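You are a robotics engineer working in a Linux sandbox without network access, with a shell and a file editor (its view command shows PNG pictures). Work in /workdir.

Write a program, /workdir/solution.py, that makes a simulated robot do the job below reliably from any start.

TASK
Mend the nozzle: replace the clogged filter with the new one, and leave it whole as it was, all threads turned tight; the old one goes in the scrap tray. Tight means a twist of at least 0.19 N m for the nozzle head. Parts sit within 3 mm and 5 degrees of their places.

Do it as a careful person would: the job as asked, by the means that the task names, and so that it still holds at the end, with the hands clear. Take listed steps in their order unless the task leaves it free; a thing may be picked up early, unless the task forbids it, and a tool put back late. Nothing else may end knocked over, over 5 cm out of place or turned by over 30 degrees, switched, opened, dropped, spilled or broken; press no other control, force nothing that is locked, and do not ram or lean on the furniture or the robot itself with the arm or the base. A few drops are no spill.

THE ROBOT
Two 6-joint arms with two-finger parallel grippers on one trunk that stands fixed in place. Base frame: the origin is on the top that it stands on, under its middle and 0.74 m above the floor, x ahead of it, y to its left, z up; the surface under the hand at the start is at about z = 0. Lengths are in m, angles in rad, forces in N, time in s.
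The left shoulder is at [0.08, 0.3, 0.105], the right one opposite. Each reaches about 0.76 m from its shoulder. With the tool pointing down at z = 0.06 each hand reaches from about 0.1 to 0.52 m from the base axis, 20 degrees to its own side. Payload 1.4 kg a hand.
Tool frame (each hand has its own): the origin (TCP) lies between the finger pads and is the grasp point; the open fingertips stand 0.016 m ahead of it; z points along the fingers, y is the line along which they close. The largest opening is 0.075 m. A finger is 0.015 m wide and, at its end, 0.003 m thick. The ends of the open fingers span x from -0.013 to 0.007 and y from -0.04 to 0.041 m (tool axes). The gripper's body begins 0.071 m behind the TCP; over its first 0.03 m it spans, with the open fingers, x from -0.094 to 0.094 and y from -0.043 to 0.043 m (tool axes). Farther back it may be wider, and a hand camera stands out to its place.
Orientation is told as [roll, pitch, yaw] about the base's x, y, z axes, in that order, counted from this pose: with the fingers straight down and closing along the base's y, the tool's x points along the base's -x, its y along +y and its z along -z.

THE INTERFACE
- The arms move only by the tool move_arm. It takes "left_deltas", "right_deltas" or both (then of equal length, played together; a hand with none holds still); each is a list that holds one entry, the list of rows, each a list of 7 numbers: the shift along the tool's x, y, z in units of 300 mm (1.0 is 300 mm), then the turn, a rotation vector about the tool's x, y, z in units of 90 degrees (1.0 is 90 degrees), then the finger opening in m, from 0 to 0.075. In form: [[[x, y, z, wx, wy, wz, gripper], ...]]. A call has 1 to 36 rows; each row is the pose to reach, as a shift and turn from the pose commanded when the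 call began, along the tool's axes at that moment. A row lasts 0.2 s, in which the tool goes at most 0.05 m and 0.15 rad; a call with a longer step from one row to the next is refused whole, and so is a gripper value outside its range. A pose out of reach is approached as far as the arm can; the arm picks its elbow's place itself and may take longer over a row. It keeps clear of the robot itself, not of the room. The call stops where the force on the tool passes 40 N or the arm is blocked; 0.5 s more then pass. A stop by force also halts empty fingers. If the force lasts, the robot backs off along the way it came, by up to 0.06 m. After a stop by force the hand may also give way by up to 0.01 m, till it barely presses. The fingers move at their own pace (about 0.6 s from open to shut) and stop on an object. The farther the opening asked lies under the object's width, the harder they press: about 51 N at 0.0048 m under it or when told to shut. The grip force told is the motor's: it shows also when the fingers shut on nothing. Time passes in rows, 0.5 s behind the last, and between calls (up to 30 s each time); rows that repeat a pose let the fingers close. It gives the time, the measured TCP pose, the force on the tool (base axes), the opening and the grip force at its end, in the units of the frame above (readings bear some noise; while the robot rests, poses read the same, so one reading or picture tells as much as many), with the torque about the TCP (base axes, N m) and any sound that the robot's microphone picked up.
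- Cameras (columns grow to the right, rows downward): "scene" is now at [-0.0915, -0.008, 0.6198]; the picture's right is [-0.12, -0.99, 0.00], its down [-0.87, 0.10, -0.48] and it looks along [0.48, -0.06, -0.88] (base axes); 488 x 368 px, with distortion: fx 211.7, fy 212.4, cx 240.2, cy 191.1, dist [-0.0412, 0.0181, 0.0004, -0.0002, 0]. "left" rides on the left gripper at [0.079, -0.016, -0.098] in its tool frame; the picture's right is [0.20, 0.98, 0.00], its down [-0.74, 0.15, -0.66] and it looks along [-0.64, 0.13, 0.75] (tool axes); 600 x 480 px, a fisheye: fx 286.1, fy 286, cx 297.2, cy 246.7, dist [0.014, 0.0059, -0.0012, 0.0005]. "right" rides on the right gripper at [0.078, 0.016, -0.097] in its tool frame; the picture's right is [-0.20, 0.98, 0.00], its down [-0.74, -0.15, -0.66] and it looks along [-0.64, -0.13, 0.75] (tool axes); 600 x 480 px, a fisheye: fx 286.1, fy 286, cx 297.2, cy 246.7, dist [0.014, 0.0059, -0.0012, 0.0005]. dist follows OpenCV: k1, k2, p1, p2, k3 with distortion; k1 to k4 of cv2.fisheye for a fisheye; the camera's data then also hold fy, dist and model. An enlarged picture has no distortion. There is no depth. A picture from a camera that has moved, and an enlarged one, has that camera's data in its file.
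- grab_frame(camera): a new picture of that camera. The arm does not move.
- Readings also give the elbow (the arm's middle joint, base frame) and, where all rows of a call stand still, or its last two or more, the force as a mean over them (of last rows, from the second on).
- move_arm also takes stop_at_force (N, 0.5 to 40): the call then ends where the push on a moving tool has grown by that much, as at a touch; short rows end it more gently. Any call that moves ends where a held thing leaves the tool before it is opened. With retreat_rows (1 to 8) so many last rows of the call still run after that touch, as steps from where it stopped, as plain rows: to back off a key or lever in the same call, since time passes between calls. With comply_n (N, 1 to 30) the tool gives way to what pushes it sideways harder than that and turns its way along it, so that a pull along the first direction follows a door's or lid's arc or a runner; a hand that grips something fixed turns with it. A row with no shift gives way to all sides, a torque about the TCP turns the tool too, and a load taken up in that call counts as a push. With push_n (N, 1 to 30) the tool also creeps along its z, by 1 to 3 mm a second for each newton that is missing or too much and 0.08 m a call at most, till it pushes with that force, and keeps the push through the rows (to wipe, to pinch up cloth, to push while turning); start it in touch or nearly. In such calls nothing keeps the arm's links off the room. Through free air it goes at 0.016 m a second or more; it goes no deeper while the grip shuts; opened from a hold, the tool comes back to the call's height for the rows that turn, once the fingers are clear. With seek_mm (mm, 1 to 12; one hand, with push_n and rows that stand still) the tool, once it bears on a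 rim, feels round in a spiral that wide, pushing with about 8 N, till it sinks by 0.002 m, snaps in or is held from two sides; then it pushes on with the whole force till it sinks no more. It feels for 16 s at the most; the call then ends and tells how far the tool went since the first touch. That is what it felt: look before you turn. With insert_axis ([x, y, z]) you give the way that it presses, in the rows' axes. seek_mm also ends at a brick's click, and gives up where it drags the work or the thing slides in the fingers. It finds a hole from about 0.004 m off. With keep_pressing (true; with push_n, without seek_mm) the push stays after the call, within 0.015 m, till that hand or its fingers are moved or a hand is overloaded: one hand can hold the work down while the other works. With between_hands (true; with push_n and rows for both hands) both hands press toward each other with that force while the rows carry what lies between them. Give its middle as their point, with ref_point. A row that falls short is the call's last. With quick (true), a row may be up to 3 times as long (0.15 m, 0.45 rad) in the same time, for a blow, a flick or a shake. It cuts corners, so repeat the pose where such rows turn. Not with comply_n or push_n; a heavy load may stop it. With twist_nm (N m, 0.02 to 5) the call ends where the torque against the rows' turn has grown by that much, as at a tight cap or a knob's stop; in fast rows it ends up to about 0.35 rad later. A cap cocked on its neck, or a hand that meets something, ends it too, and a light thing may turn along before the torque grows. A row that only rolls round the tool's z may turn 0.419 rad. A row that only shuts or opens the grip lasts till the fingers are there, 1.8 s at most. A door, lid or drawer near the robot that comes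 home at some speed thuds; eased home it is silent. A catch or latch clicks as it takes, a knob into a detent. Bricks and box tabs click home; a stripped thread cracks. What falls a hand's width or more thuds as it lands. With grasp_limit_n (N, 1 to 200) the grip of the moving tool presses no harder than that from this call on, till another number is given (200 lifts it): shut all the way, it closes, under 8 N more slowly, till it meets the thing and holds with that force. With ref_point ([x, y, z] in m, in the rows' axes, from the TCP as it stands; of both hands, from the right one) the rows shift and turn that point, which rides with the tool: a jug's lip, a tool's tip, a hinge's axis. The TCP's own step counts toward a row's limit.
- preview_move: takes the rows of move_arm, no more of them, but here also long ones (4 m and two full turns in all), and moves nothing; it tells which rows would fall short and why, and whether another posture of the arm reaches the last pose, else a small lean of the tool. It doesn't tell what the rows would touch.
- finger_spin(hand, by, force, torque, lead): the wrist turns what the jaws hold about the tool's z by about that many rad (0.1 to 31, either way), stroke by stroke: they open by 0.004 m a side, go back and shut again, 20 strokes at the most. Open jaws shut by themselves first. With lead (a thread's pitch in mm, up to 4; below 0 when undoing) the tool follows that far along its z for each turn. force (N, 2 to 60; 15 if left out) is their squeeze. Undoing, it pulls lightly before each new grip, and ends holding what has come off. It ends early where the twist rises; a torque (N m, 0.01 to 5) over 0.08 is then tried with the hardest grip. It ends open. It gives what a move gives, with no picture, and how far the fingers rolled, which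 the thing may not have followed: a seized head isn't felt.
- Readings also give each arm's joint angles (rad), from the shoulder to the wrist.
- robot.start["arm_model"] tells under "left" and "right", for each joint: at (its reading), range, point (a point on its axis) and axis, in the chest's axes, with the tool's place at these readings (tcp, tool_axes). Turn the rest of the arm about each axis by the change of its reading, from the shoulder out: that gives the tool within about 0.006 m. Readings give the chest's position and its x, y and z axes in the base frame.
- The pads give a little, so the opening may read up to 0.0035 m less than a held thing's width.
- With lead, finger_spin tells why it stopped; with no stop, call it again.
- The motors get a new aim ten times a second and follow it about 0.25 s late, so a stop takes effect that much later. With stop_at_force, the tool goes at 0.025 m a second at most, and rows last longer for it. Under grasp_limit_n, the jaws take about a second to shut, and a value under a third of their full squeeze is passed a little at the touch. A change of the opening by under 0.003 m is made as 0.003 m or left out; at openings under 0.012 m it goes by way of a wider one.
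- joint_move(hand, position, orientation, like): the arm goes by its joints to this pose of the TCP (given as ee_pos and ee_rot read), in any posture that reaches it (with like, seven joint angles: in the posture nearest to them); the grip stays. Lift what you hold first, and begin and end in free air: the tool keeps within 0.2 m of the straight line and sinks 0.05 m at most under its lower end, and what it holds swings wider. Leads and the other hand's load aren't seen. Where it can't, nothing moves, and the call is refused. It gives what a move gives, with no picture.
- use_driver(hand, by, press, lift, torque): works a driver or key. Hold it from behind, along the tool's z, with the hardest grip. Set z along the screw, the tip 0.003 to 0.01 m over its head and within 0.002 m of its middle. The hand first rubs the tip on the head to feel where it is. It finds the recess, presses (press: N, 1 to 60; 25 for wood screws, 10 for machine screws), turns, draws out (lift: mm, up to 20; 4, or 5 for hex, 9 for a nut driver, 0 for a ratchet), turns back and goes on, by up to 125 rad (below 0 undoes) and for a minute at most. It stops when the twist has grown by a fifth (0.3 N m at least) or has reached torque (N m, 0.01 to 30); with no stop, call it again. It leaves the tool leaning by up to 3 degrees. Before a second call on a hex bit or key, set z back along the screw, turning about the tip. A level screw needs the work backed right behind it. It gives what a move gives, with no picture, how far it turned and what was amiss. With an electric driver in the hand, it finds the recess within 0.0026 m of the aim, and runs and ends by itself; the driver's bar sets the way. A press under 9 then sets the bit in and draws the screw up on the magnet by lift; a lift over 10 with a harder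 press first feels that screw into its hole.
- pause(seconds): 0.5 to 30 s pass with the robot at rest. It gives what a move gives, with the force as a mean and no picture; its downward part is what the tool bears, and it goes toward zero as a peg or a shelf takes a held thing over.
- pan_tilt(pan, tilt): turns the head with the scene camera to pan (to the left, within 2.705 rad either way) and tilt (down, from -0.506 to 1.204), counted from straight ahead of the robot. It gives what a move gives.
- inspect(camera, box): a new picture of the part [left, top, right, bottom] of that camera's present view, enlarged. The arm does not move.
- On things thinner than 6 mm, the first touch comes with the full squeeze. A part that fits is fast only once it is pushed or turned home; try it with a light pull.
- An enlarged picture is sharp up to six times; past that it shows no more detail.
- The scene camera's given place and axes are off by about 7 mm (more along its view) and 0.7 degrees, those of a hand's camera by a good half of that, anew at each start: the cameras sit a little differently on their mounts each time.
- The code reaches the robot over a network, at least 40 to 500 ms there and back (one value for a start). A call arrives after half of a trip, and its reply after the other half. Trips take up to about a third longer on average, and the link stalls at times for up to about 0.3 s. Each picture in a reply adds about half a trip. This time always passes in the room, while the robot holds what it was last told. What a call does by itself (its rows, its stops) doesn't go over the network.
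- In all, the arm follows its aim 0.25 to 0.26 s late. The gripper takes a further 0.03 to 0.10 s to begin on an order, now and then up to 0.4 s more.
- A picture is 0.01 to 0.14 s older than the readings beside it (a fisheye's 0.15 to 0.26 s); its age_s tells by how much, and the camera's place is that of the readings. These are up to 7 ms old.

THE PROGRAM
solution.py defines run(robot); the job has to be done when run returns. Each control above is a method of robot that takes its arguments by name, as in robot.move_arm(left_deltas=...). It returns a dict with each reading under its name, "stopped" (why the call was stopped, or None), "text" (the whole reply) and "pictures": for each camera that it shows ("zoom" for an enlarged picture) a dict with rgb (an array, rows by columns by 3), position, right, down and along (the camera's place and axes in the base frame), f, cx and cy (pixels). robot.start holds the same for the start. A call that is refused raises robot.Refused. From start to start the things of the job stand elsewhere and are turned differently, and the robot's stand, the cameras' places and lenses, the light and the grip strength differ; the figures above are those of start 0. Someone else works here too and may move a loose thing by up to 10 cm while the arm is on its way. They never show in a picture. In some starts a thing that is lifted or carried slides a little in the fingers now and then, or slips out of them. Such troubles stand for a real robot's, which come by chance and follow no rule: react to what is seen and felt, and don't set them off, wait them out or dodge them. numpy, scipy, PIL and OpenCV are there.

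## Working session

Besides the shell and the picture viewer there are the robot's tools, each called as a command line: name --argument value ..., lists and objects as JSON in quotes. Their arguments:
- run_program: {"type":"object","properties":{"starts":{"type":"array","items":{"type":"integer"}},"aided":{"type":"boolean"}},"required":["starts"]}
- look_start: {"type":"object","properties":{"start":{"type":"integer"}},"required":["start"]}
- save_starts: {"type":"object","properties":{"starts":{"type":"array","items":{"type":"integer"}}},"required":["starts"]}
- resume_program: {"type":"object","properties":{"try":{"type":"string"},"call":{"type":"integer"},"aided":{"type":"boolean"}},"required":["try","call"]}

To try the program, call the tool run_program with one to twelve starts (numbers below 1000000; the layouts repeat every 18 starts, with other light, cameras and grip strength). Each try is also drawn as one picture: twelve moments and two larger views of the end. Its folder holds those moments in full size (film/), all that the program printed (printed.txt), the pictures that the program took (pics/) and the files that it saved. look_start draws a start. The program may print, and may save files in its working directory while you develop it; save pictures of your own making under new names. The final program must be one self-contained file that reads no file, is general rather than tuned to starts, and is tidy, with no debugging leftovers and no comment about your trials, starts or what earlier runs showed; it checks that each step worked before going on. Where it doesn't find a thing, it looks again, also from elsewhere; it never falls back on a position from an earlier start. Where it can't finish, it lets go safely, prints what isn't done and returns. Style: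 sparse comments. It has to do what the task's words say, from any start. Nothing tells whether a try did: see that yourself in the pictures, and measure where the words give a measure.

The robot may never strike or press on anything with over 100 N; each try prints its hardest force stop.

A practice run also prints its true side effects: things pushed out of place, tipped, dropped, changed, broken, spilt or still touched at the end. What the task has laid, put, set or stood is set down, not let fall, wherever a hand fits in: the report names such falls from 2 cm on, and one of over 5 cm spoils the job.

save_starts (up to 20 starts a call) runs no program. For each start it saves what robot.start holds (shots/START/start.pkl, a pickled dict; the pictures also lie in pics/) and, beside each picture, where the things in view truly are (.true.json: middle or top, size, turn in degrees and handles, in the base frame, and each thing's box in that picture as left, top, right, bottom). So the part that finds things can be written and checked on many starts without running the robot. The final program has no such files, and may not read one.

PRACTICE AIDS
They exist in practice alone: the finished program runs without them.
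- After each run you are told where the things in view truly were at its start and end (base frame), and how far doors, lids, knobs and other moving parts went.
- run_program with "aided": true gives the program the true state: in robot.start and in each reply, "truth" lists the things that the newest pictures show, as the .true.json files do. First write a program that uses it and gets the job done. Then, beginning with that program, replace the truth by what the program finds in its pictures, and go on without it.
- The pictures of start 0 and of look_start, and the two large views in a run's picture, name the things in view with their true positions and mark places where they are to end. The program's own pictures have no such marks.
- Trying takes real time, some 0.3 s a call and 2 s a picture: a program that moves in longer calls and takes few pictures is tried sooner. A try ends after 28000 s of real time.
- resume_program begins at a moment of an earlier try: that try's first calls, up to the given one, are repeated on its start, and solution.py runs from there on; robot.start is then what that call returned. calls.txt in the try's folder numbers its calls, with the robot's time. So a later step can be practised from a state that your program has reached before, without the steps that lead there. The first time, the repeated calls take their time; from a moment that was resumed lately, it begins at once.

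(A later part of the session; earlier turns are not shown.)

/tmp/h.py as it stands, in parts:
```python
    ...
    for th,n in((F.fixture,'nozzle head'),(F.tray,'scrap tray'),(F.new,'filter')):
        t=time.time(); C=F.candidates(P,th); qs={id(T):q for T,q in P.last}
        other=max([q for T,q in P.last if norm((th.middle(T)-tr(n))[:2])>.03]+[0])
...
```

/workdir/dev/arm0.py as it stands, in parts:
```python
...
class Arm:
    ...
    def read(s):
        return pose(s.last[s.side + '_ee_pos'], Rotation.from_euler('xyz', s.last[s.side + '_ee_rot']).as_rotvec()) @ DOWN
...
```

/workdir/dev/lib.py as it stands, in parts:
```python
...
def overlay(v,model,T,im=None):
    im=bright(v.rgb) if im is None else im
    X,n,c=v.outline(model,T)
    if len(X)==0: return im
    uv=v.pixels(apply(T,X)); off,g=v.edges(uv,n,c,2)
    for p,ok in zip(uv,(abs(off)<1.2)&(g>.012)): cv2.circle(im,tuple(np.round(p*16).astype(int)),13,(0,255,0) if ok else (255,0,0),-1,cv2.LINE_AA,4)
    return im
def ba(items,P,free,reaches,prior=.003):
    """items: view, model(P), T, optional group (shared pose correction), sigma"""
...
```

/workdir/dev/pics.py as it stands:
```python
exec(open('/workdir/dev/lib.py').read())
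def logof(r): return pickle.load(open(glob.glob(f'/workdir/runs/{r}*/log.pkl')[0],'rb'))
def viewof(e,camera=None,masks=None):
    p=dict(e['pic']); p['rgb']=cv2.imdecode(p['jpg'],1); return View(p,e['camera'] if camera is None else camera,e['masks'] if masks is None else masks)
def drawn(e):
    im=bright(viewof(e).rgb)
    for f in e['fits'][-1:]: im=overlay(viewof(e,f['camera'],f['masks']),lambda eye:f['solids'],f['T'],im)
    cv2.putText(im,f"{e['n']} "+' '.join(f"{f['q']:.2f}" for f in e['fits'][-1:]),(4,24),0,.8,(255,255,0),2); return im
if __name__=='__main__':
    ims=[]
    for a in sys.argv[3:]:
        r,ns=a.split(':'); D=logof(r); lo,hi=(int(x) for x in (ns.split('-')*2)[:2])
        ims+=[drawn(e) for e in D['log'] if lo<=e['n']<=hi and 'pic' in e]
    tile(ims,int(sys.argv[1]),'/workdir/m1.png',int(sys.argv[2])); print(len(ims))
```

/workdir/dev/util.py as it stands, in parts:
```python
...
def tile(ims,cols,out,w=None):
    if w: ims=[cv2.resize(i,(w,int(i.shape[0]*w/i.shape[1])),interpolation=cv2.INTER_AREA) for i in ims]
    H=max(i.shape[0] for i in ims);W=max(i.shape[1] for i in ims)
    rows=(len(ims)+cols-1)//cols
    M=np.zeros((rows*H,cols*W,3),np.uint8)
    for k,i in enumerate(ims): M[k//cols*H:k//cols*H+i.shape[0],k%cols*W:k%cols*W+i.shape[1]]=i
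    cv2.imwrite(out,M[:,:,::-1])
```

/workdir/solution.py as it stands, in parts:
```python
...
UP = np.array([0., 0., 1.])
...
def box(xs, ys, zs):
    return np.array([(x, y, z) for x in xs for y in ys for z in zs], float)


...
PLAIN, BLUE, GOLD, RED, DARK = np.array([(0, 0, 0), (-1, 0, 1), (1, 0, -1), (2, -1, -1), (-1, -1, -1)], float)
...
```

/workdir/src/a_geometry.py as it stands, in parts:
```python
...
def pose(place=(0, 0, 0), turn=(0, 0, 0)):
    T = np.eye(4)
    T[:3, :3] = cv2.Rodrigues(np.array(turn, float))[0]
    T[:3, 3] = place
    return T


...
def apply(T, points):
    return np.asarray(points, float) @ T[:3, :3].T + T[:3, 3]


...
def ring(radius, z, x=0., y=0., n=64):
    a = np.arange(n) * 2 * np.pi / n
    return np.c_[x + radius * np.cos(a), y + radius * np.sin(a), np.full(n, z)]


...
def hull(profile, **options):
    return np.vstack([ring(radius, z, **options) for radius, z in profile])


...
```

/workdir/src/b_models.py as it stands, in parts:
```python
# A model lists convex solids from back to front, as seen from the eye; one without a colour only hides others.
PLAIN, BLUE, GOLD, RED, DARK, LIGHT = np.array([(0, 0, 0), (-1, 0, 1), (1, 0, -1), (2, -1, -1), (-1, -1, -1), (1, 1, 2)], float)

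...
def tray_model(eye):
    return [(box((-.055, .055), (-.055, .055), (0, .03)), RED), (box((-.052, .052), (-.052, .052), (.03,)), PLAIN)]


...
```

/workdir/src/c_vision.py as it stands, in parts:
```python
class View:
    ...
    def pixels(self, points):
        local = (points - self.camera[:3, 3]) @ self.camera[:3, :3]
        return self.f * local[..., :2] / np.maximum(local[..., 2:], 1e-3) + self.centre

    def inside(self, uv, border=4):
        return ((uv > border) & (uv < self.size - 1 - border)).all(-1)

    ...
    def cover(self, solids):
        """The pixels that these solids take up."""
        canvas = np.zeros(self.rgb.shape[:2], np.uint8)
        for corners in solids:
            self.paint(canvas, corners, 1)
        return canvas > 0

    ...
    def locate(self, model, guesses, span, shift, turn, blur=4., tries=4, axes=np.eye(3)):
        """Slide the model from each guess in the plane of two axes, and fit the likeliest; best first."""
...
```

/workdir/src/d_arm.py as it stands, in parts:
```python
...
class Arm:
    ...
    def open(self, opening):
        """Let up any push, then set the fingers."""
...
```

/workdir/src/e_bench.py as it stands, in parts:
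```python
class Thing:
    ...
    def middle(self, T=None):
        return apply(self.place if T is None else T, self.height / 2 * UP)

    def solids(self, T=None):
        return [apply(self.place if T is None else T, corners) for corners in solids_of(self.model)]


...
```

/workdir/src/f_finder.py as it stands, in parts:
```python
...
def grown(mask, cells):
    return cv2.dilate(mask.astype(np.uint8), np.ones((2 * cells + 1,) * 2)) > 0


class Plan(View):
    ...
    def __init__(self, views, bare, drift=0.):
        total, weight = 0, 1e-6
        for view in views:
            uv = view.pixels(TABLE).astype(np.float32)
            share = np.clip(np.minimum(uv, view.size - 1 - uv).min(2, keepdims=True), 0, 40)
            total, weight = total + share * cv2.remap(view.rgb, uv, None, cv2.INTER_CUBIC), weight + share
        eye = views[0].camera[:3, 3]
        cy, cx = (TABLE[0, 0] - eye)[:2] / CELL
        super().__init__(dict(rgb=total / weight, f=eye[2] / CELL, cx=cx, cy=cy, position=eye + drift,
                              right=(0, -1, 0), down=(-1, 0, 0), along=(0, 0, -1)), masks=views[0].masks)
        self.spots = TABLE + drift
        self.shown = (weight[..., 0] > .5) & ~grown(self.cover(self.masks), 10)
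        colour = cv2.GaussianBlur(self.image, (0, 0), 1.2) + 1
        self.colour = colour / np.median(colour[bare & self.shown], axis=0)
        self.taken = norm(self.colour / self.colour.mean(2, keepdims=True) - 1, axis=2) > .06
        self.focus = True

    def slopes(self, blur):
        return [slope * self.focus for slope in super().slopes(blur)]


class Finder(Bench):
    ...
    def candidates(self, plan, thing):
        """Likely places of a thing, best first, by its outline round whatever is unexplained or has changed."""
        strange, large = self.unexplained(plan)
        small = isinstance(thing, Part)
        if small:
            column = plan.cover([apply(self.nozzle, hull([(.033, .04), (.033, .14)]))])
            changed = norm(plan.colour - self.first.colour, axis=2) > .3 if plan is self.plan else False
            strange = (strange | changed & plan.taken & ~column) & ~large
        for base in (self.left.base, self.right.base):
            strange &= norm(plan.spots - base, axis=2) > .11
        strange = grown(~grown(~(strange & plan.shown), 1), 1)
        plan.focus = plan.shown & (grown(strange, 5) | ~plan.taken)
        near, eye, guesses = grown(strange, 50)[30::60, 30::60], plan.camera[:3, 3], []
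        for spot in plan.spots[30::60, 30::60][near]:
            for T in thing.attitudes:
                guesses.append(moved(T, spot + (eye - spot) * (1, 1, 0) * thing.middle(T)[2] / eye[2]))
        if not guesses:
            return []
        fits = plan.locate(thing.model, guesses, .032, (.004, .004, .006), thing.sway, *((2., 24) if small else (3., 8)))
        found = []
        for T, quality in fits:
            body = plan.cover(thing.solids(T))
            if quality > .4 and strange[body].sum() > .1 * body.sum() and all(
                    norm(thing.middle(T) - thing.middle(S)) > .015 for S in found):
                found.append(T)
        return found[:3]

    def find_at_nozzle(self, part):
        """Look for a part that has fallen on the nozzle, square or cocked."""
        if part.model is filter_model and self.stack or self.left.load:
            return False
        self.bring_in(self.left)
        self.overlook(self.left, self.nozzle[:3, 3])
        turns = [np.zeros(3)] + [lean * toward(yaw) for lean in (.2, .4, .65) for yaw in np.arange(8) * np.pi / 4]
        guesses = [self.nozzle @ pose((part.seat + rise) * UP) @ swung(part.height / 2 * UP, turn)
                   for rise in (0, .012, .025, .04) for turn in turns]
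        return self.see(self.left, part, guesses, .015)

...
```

View /workdir/m1.png

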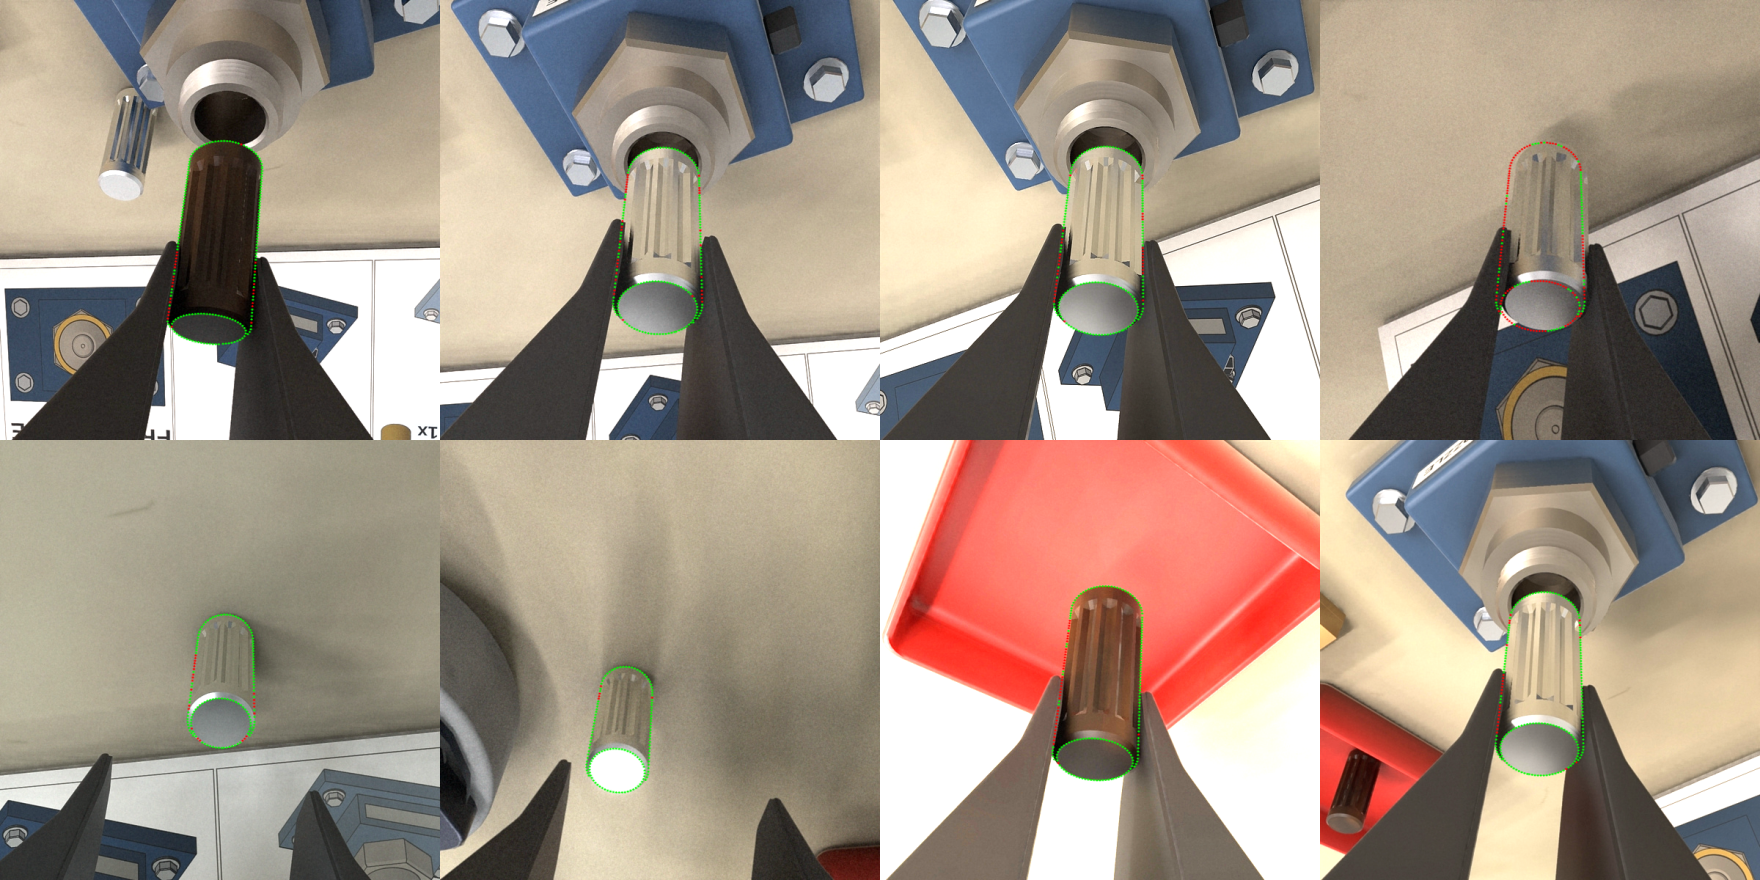

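```bash
cd /workdir && sed -i 's/slope \* self.focus for/slope * self.focus[..., None] for/; s/self.focus = True/self.focus = self.shown/' src/f_finder.py && python /tmp/h.py 013 016_start{18,19,22,24,29,30,34,35}
```

```text
013 ([(0.77, 11)], 0, 16.2) ([(0.5, 11)], 0.29, 3.1) ([(0.8, 185), (0.76, 466), (0.75, 465)], 0.8, 3.8)
016_start18 ([(0.82, 8)], 0, 17.6) ([], 0.19, 3.2) ([(0.82, 12), (0.8, 507), (0.78, 523)], 0.8, 3.4)
016_start19 ([(0.79, 2)], 0, 15.1) ([(0.48, 4)], 0.22, 2.7) ([(0.71, 441), (0.71, 72), (0.69, 139)], 0.71, 2.4)
016_start22 ([(0.87, 2)], 0, 12.5) ([(0.49, 3)], 0.23, 2.9) ([(0.9, 4), (0.73, 81), (0.72, 358)], 0.73, 2.4)
016_start24 ([(0.83, 6)], 0, 16.7) ([], 0.19, 3.1) ([(0.9, 7), (0.88, 641), (0.78, 248)], 0.88, 4.0)
016_start29 ([(0.83, 15)], 0, 15.4) ([(0.5, 12)], 0.32, 2.5) ([(0.8, 563), (0.8, 570), (0.73, 278)], 0.8, 3.2)
016_start30 ([(0.82, 11)], 0, 13.0) ([(0.49, 13)], 0.3, 2.9) ([(0.83, 396), (0.78, 143), (0.72, 404)], 0.83, 2.6)
016_start34 ([(0.85, 4)], 0, 12.1) ([], 0.24, 2.6) ([(0.73, 5), (0.72, 140), (0.63, 164)], 0.72, 2.4)
016_start35 ([(0.79, 3)], 0, 13.6) ([(0.44, 3)], 0.3, 2.8) ([(0.76, 247), (0.74, 223), (0.68, 238)], 0.76, 2.8)
```

```bash
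cd /workdir && cat >> /tmp/h.py <<'E'
E
python - <<'E'
exec(open('/workdir/dev/pics.py').read().split("if __name__")[0])
class R: pass
ims=[];I=[]
def m(P,eye):
    g=type('o',(),P)
    def sq(w,r,z): return np.vstack([ring(r,z,x=a*(w-r),y=b*(w-r),n=16) for a in(-1,1) for b in (-1,1)])
    return [(np.vstack([sq(g.w0,g.r,g.z0),sq(g.w,g.r,g.h)]),RED),(sq(g.wi,g.ri,g.h),PLAIN)]
P=dict(w=.055,w0=.055,r=.005,z0=0.,h=.03,wi=.052,ri=.003)
for r in ('013','016_start18','016_start19','016_start22','016_start29','016_start30','016_start35'):
    D=logof(r); t=[t for t in D['start']['truth'] if t['name']=='scrap tray' and 'centre' in t][0]
    T0=pose(np.array(t['centre'])*[1,1,0],np.radians(t['yaw'])*UP)
    for e in D['log']:
        if 'pic' in e and ('survey' in e['stack'] or ('set_down' in e['stack'] and 'see' in e['stack'])):
            v=viewof(e); uv=v.pixels(apply(T0,box((-.05,.05),(-.05,.05),(.03,))))
            if v.inside(uv).sum()<(4 if 'survey' in e['stack'] else 2): continue
            T,q=v.locate(lambda eye:m(P,eye),[T0],.025,.008,(.02,.02,.05))[0]
            if q>.25: I.append(dict(view=v,T=T,model=m,sigma=[.005]*3+[.01,.01,.05]))
ba(I,P,['w0','r','z0','h','wi','ri'],(7,5,4,3,3,2,2,2),.003)
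for it in I[::max(1,len(I)//8)][:8]:
    v=it['view']; c=v.pixels(apply(it['T'],[0,0,.015])); s=int(v.f*.085/norm(it['T'][:3,3]-v.camera[:3,3]))
    im=overlay(v,lambda eye:m(P,eye),it['T'],v.rgb.copy())
    ims.append(cv2.resize(cv2.getRectSubPix(im,(2*s,2*s),tuple(map(float,c))),(440,440),interpolation=cv2.INTER_CUBIC))
tile(ims,4,'/workdir/m2.png')
E
```

```text
{'w0': 0.05532, 'r': 0.00736, 'z0': 0.00044, 'h': 0.02943, 'wi': 0.05245, 'ri': 0.00496}
[0.64, 0.58, 0.81, 0.82, 0.57, 0.79, 0.66, 0.75, 0.66, 0.57, 0.81, 0.27, 0.8, 0.66, 0.52, 0.8]
```

View /workdir/m2.png

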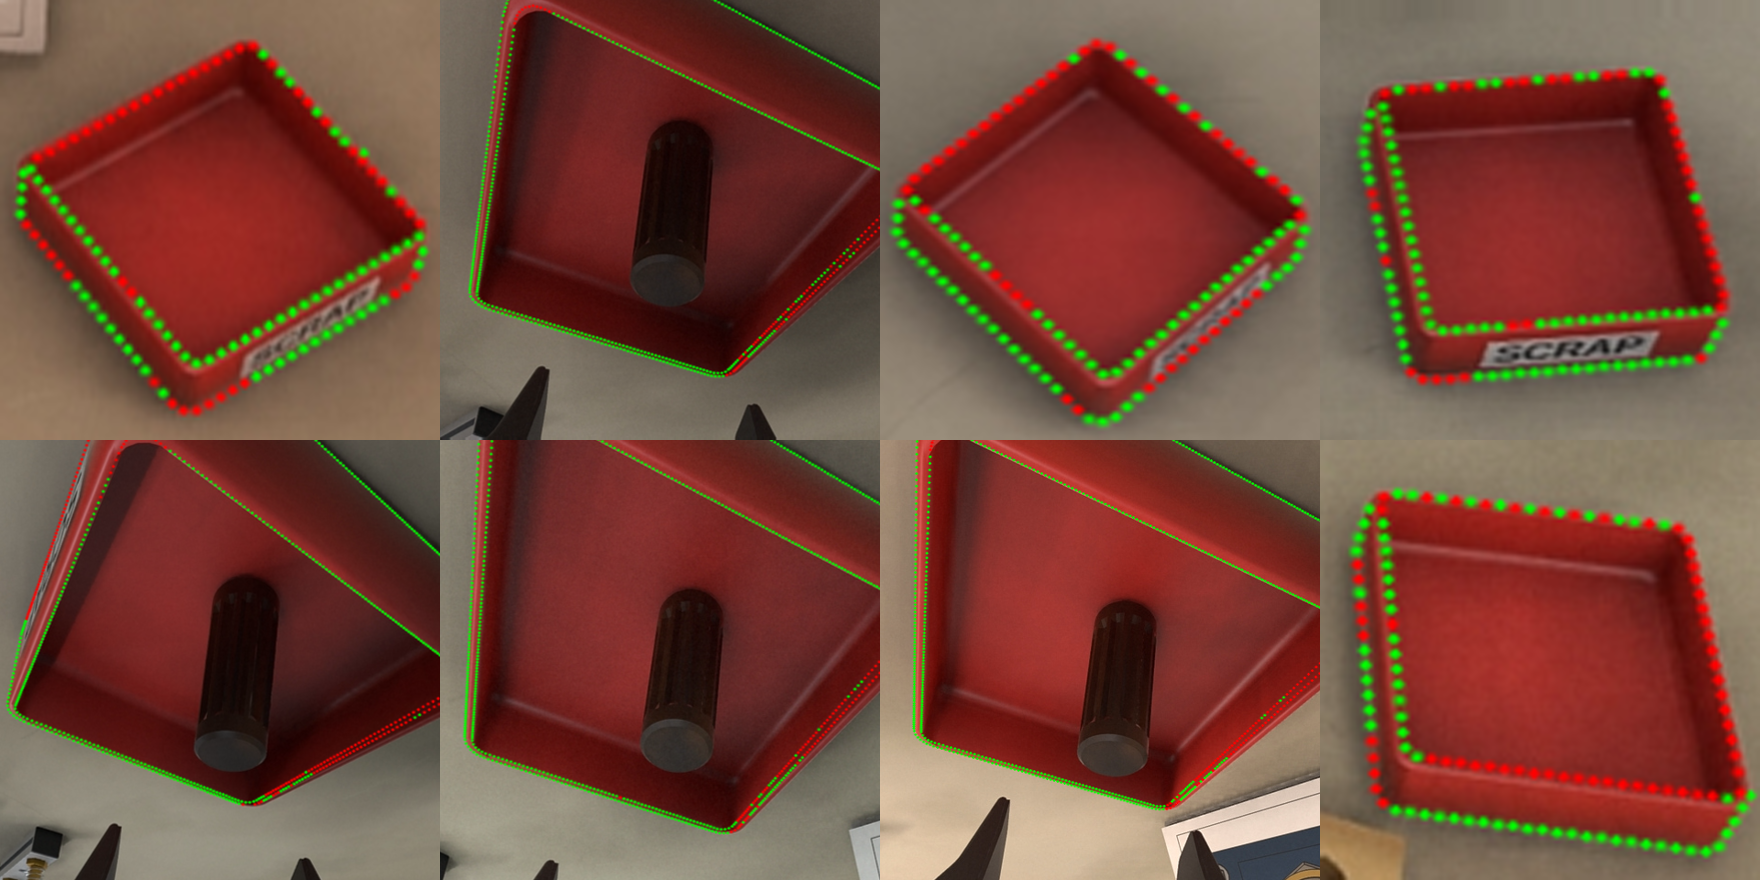

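```bash
cd /workdir && python - <<'E'
s=open('src/b_models.py').read()
s=s.replace("(2, -1, -1), (-1, -1, -1)","(.5, -1, -1), (-1, -1, -1)")
s=s.replace("""    return [(box((-.055, .055), (-.055, .055), (0, .03)), RED), (box((-.052, .052), (-.052, .052), (.03,)), PLAIN)]""",
"""    corners = [hull([(.0065, .0005), (.0065, .0295)], x=x, y=y, n=16) for x in (-.0485, .0485) for y in (-.0485, .0485)]
    return [(np.vstack(corners), RED)]""")
open('src/b_models.py','w').write(s)
s=open('src/f_finder.py').read()
a=s.index("        fits = plan.locate("); b=s.index("    def find_at_nozzle")
s=s[:a]+'''        ranked = []
        for T, quality in plan.locate(thing.model, guesses, .032, .004, np.minimum(thing.sway, .03), *((2., 40) if small else (4., 6))):
            body = plan.cover(thing.solids(T))
            within, beside = strange[body].mean(), strange[grown(body, 8) & ~grown(body, 2)].mean()
            if quality > .45 and within > .08:
                ranked.append((quality + min(within, .3) - 2 * beside - .5 * norm(thing.middle(T) - (.28, .05, 0)), T))
        found = []
        for _, T in sorted(ranked, key=lambda item: -item[0]):
            if all(norm(thing.middle(T) - thing.middle(S)) > .03 for S in found):
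                found.append(T)
        plan.ranked = ranked
        return found[:3]

'''+s[b:]
open('src/f_finder.py','w').write(s)
s=open('/tmp/h.py').read()
s=s.replace("qs={id(T):q for T,q in P.last}","qs={id(T):round(float(q),2) for q,T in P.ranked}")
open('/tmp/h.py','w').write(s)
E
python /tmp/h.py 013 016_start{18,19,22,24,29,30,34,35}
```

```text
013 ([(0.98, 10)], 0, 10.5) ([(0.83, 12)], 0, 1.4) ([(0.07, 185), (-0.06, 446), (-0.3, 462)], 0.82, 3.6)
016_start18 ([(0.44, 12)], 0, 10.7) ([(0.95, 21)], 0, 1.6) ([(1.04, 12), (0.39, 101), (-0.08, 229)], 0.8, 3.4)
016_start19 ([(0.93, 4)], 0, 11.5) ([(0.85, 9)], 0, 1.5) ([(0.88, 13), (0.37, 139), (0.28, 432)], 0.69, 3.1)
016_start22 ([(1.08, 2)], 0, 12.2) ([(0.91, 7), (0.17, 411)], 0.51, 1.2) ([(1.09, 4), (0.53, 358), (0.41, 81)], 0.77, 2.9)
016_start24 ([(1.04, 6)], 0, 12.5) ([(1.04, 6)], 0.43, 1.3) ([(1.07, 7), (0.47, 248), (0.02, 632)], 0.86, 4.0)
016_start29 ([(1.06, 14)], 0, 12.4) ([(0.72, 10), (0.09, 418)], 0.48, 1.5) ([(0.37, 233), (-0.27, 538), (-0.27, 523)], 0.8, 4.2)
016_start30 ([(1.07, 11)], 0, 11.2) ([(0.95, 13), (-1.29, 192)], 0.6, 1.5) ([(1.1, 13), (0.44, 143), (0.28, 403)], 0.78, 3.7)
016_start34 ([(1.11, 4)], 0, 12.8) ([(0.91, 5), (-1.26, 384)], 0.57, 1.3) ([(0.93, 4), (0.73, 482), (0.48, 550)], 0.83, 3.3)
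016_start35 ([(0.92, 4)], 0, 11.0) ([(0.85, 3)], 0.44, 1.5) ([(0.35, 223), (0.03, 311), (-0.0, 589)], 0.76, 3.6)
```

View /workdir/m1.png

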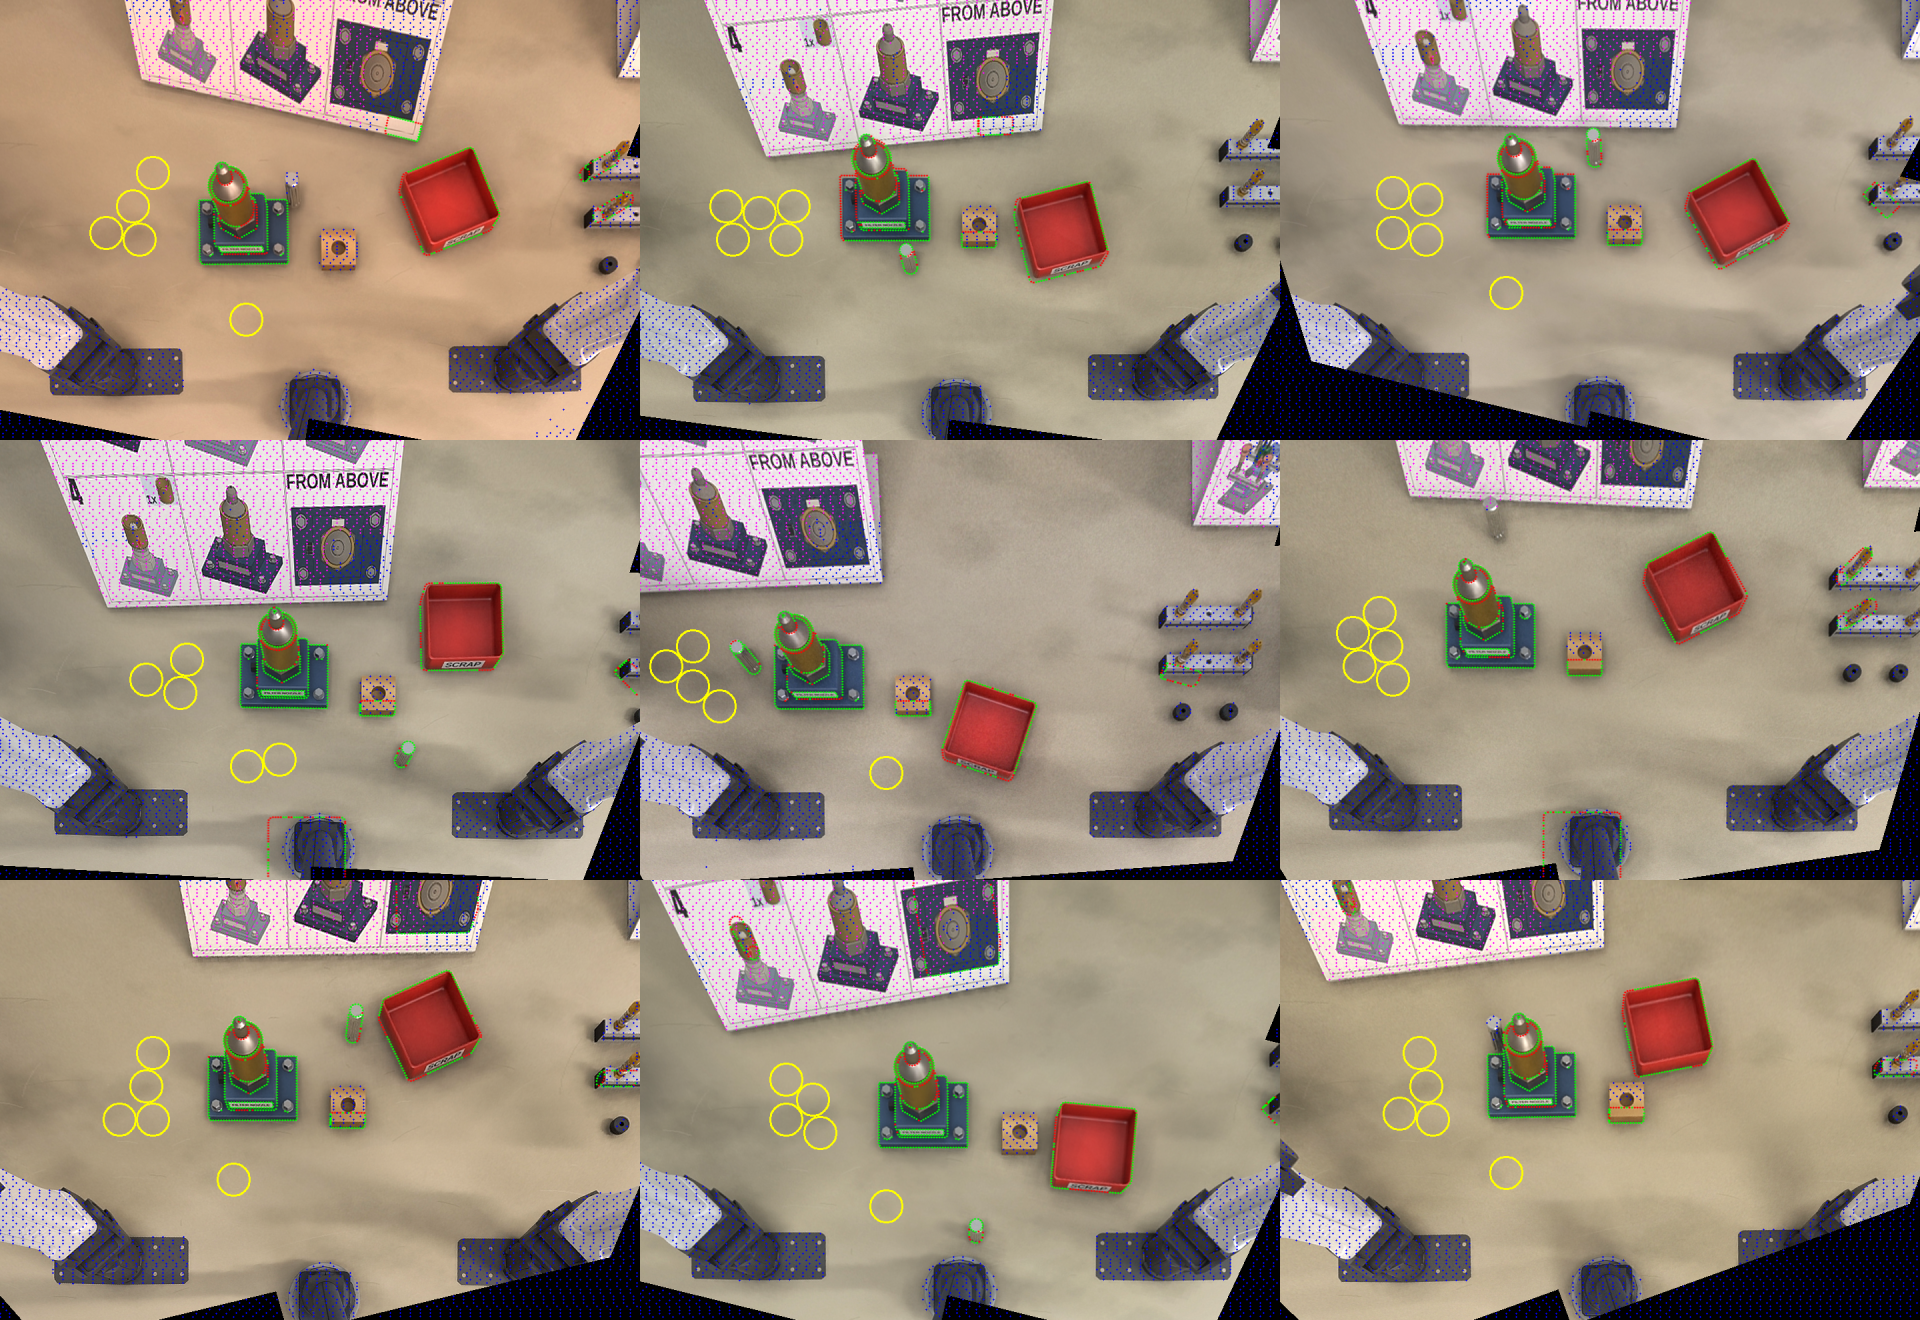

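```bash
cd /workdir; ls; ls src dev old old/src1; cat build.sh; wc -l src/*
```

```text
__pycache__
build.sh
dev
m1.png
m2.png
mont.py
old
pics
runs
shots
solution.py
src
start0
dev:
arm0.py
ba.py
base0.py
e1.py
e2.py
e3.py
e4.py
e5.py
e6.py
e7.py
lib.py
pics.py
show.py
slides.py
tail.py
util.py
vis0.py

old:
g_job1.py
src1

old/src1:
a_geometry.py
b_models.py
c_vision.py
d_arm.py
e_bench.py
f_finder.py
g_job.py

src:
a_geometry.py
b_models.py
c_vision.py
d_arm.py
e_bench.py
f_finder.py
#!/bin/bash
# build.sh [dev files...] : solution.py = src pieces + optional dev tails
cd /workdir; cat src/[a-z]_*.py "$@" > solution.py; python -m py_compile solution.py && wc -l solution.py
  100 src/a_geometry.py
   85 src/b_models.py
  136 src/c_vision.py
  204 src/d_arm.py
  233 src/e_bench.py
  167 src/f_finder.py
  925 total
```

```bash
cd /workdir; cat src/a_geometry.py src/b_models.py
```

```text
"""Replace the clogged filter of the nozzle and put the nozzle together again."""
import cv2
import numpy as np
from numpy.linalg import inv, norm
from scipy.optimize import least_squares
from scipy.spatial import ConvexHull, KDTree

UP = np.array([0., 0., 1.])
AROUND = np.arange(-15, 16) * .2


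def pose(place=(0, 0, 0), turn=(0, 0, 0)):
    T = np.eye(4)
    T[:3, :3] = cv2.Rodrigues(np.array(turn, float))[0]
    T[:3, 3] = place
    return T


def rotvec(R):
    return cv2.Rodrigues(np.array(R, float))[0][:, 0]


def apply(T, points):
    return np.asarray(points, float) @ T[:3, :3].T + T[:3, 3]


def gap(A, B):
    """Shift and turn from pose A to pose B, along the base's axes."""
    return np.r_[B[:3, 3] - A[:3, 3], rotvec(B[:3, :3] @ A[:3, :3].T)]


def moved(T, shift, turn=(0, 0, 0)):
    S = pose(turn=turn) @ T
    S[:3, 3] = T[:3, 3] + shift
    return S


def spun(T, angle):
    return T @ pose(turn=angle * UP)


def swung(point, turn):
    """The motion that turns about a point."""
    return pose(point, turn) @ pose(-np.asarray(point))


def wrap(angle):
    return (angle + np.pi) % (2 * np.pi) - np.pi


def heading(vector):
    return np.arctan2(vector[1], vector[0])


def toward(angle):
    return np.array([np.cos(angle), np.sin(angle), 0])


def tilt(T):
    return np.arccos(np.clip(T[2, 2], -1, 1))


def levelled(T, height=0.):
    return pose((*T[:2, 3], height), heading(T[:3, 0]) * UP)


def grid(span, step):
    line = np.arange(-int(span / step), int(span / step) + 1) * step
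    return box(line, line, (0,))


def ring(radius, z, x=0., y=0., n=64):
    a = np.arange(n) * 2 * np.pi / n
    return np.c_[x + radius * np.cos(a), y + radius * np.sin(a), np.full(n, z)]


def box(xs, ys, zs):
    return np.array([(x, y, z) for x in xs for y in ys for z in zs], float)


def hull(profile, **options):
    return np.vstack([ring(radius, z, **options) for radius, z in profile])


def bevelled(x, y, foot, top, bevel):
    return np.vstack([box((a - x, x - a), (b - y, y - b), (foot + c, top - c))
                      for a, b, c in bevel * (1 - np.eye(3))])


def shell(solids, step):
    """Points all over the faces of convex solids."""
    points = []
    for corners in solids:
        if np.ptp(corners, axis=0).all():
            planes = ConvexHull(corners).equations
            cells = box(*(np.linspace(a, b, int((b - a) / step) + 2) for a, b in zip(corners.min(0), corners.max(0))))
            depths = cells @ planes[:, :3].T + planes[:, 3]
            depth, normal = depths.max(1), planes[depths.argmax(1), :3]
            points.append((cells - depth[:, None] * normal)[abs(depth) < step / 2])
    return np.vstack(points)


# A model lists convex solids from back to front, as seen from the eye; one without a colour only hides others.
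PLAIN, BLUE, GOLD, RED, DARK, LIGHT = np.array([(0, 0, 0), (-1, 0, 1), (1, 0, -1), (.5, -1, -1), (-1, -1, -1), (1, 1, 2)], float)


def end_face(eye, height, *circles):
    """Circles on whichever end of a round part shows."""
    return [(ring(radius, height * (eye[2] > 0)), colour) for radius, colour in circles if not 0 < eye[2] < height]


def band_model(eye):
    return [(hull([(.0245, 0), (.0245, .0443)]), GOLD)] + end_face(eye, .0443, (.0245, PLAIN), (.0204, DARK))


def terminal_model(eye):
    band = [(band_model(eye)[0][0], None)]
    terminal = [(box((.024, .0315), (-.008, .008), (.012, .032)), LIGHT)]
    return band + terminal if eye[0] > .025 else terminal + band


def head_model(eye):
    solids = [(hull([(.02, 0), (.02, .0339)]), PLAIN), (hull([(.02, .0339), (.009, .0469)]), PLAIN),
              (hull([(.009, .0469), (.0086, .0605), (.0034, .0654)]), PLAIN)]
    if eye[2] > .034:
        return solids + [(ring(.0014, .0654), DARK)] * bool(eye[2] > .1)
    return solids[::-1] + end_face(eye, .034, (.02, PLAIN), (.0165, DARK))


def filter_model(eye):
    return [(hull([(.0089, 0), (.01, .0011), (.01, .0489), (.0089, .05)]), PLAIN)] + end_face(eye, .05, (.0089, PLAIN))


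def tray_model(eye):
    corners = [hull([(.0065, .0005), (.0065, .0295)], x=x, y=y, n=16) for x in (-.0485, .0485) for y in (-.0485, .0485)]
    return [(np.vstack(corners), RED)]


def fixture_model(eye):
    solids = [(bevelled(.0448, .065, 0, .012, .0011), BLUE)]
    for x in (-.0302, .0302):
        for y in (-.05235, .05235):
            solids += [(hull([(.0084, .012), (.0084, .0133)], x=x, y=y, n=32), PLAIN),
                       (hull([(.007, .0136), (.0065, .019)], x=x, y=y, n=12), None)]
    solids += [(box((-.01, .01), (.03, .047), (.017, .036)), None), (bevelled(.0361, .0361, .01, .0408, .003), BLUE)]
    if eye[0] < -.05:
        solids += [(box((-.0367,), (-.0314, .0314), (.02, .0345)), PLAIN)]
    return solids + [(hull([(.0291, .041), (.0291, .0605)], n=6), PLAIN)]


MOUTH = .083  # height of the filter's bore
BORE = hull([(.0108, .05), (.0108, MOUTH)])


def nozzle_model(count):
    """The fixture with the first so many of filter, head and band on it."""
    collar = [(hull([(.02, .062), (.02, .074)]), PLAIN)]
    boss = [(hull([(.016, .074), (.016, .081), (.0135, MOUTH)]), PLAIN), (ring(.011, MOUTH), PLAIN)]
    head, band = ([(corners + seat * UP, colour) for corners, colour in model(UP)]
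                  for model, seat in ((head_model, .074), (band_model, .062)))
    top = [collar + boss, collar + boss + [(hull([(.0105, MOUTH), (.0105, .104)]), None)], collar + head, band + head[2:]]
    return lambda eye: fixture_model(eye) + top[count]


def solids_of(model):
    return [corners for corners, _ in model(UP)]


def jaws(opening, sections):
    """Both fingers in the tool frame, from sections of (z, span in x, span outward from the pad)."""
    return [np.vstack([box(xs, side * (opening / 2 + np.array(ys)), (z,)) for z, xs, ys in sections])
            for side in (-1, 1)]


def fingertip_model(opening):
    tips = jaws(opening, [(.016, (-.0046, .0062), (0, .0028)), (-.003, (-.02155, .0063), (0, .00615))])
    roots = jaws(opening, [(-.002, (-.0215, .0073), (0, .007)), (-.023, (-.042, .008), (0, .018))])
    return lambda eye: [(tips[0], DARK), (roots[0], None), (tips[1], DARK), (roots[1], None)]


FINGER = [(.0165, (-.005, .007), (0, .0035)), (-.003, (-.023, .007), (0, .007)),
          (-.045, (-.065, .01), (0, .033)), (-.07, (-.065, .01), (0, .033))]
FINGER_POINTS = shell([jaws(0, FINGER[i:i + 2])[1] for i in range(3)], .005)
WRIST_POINTS = shell([box((-.097, .097), (-.045, .045), (-.068, -.12)), hull([(.06, -.1), (.06, -.27)], x=-.045)], .014)
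MAST_POINTS = shell([hull([(.05, 0), (.05, .03)]), hull([(.03, 0), (.03, .4)])], .008)
```

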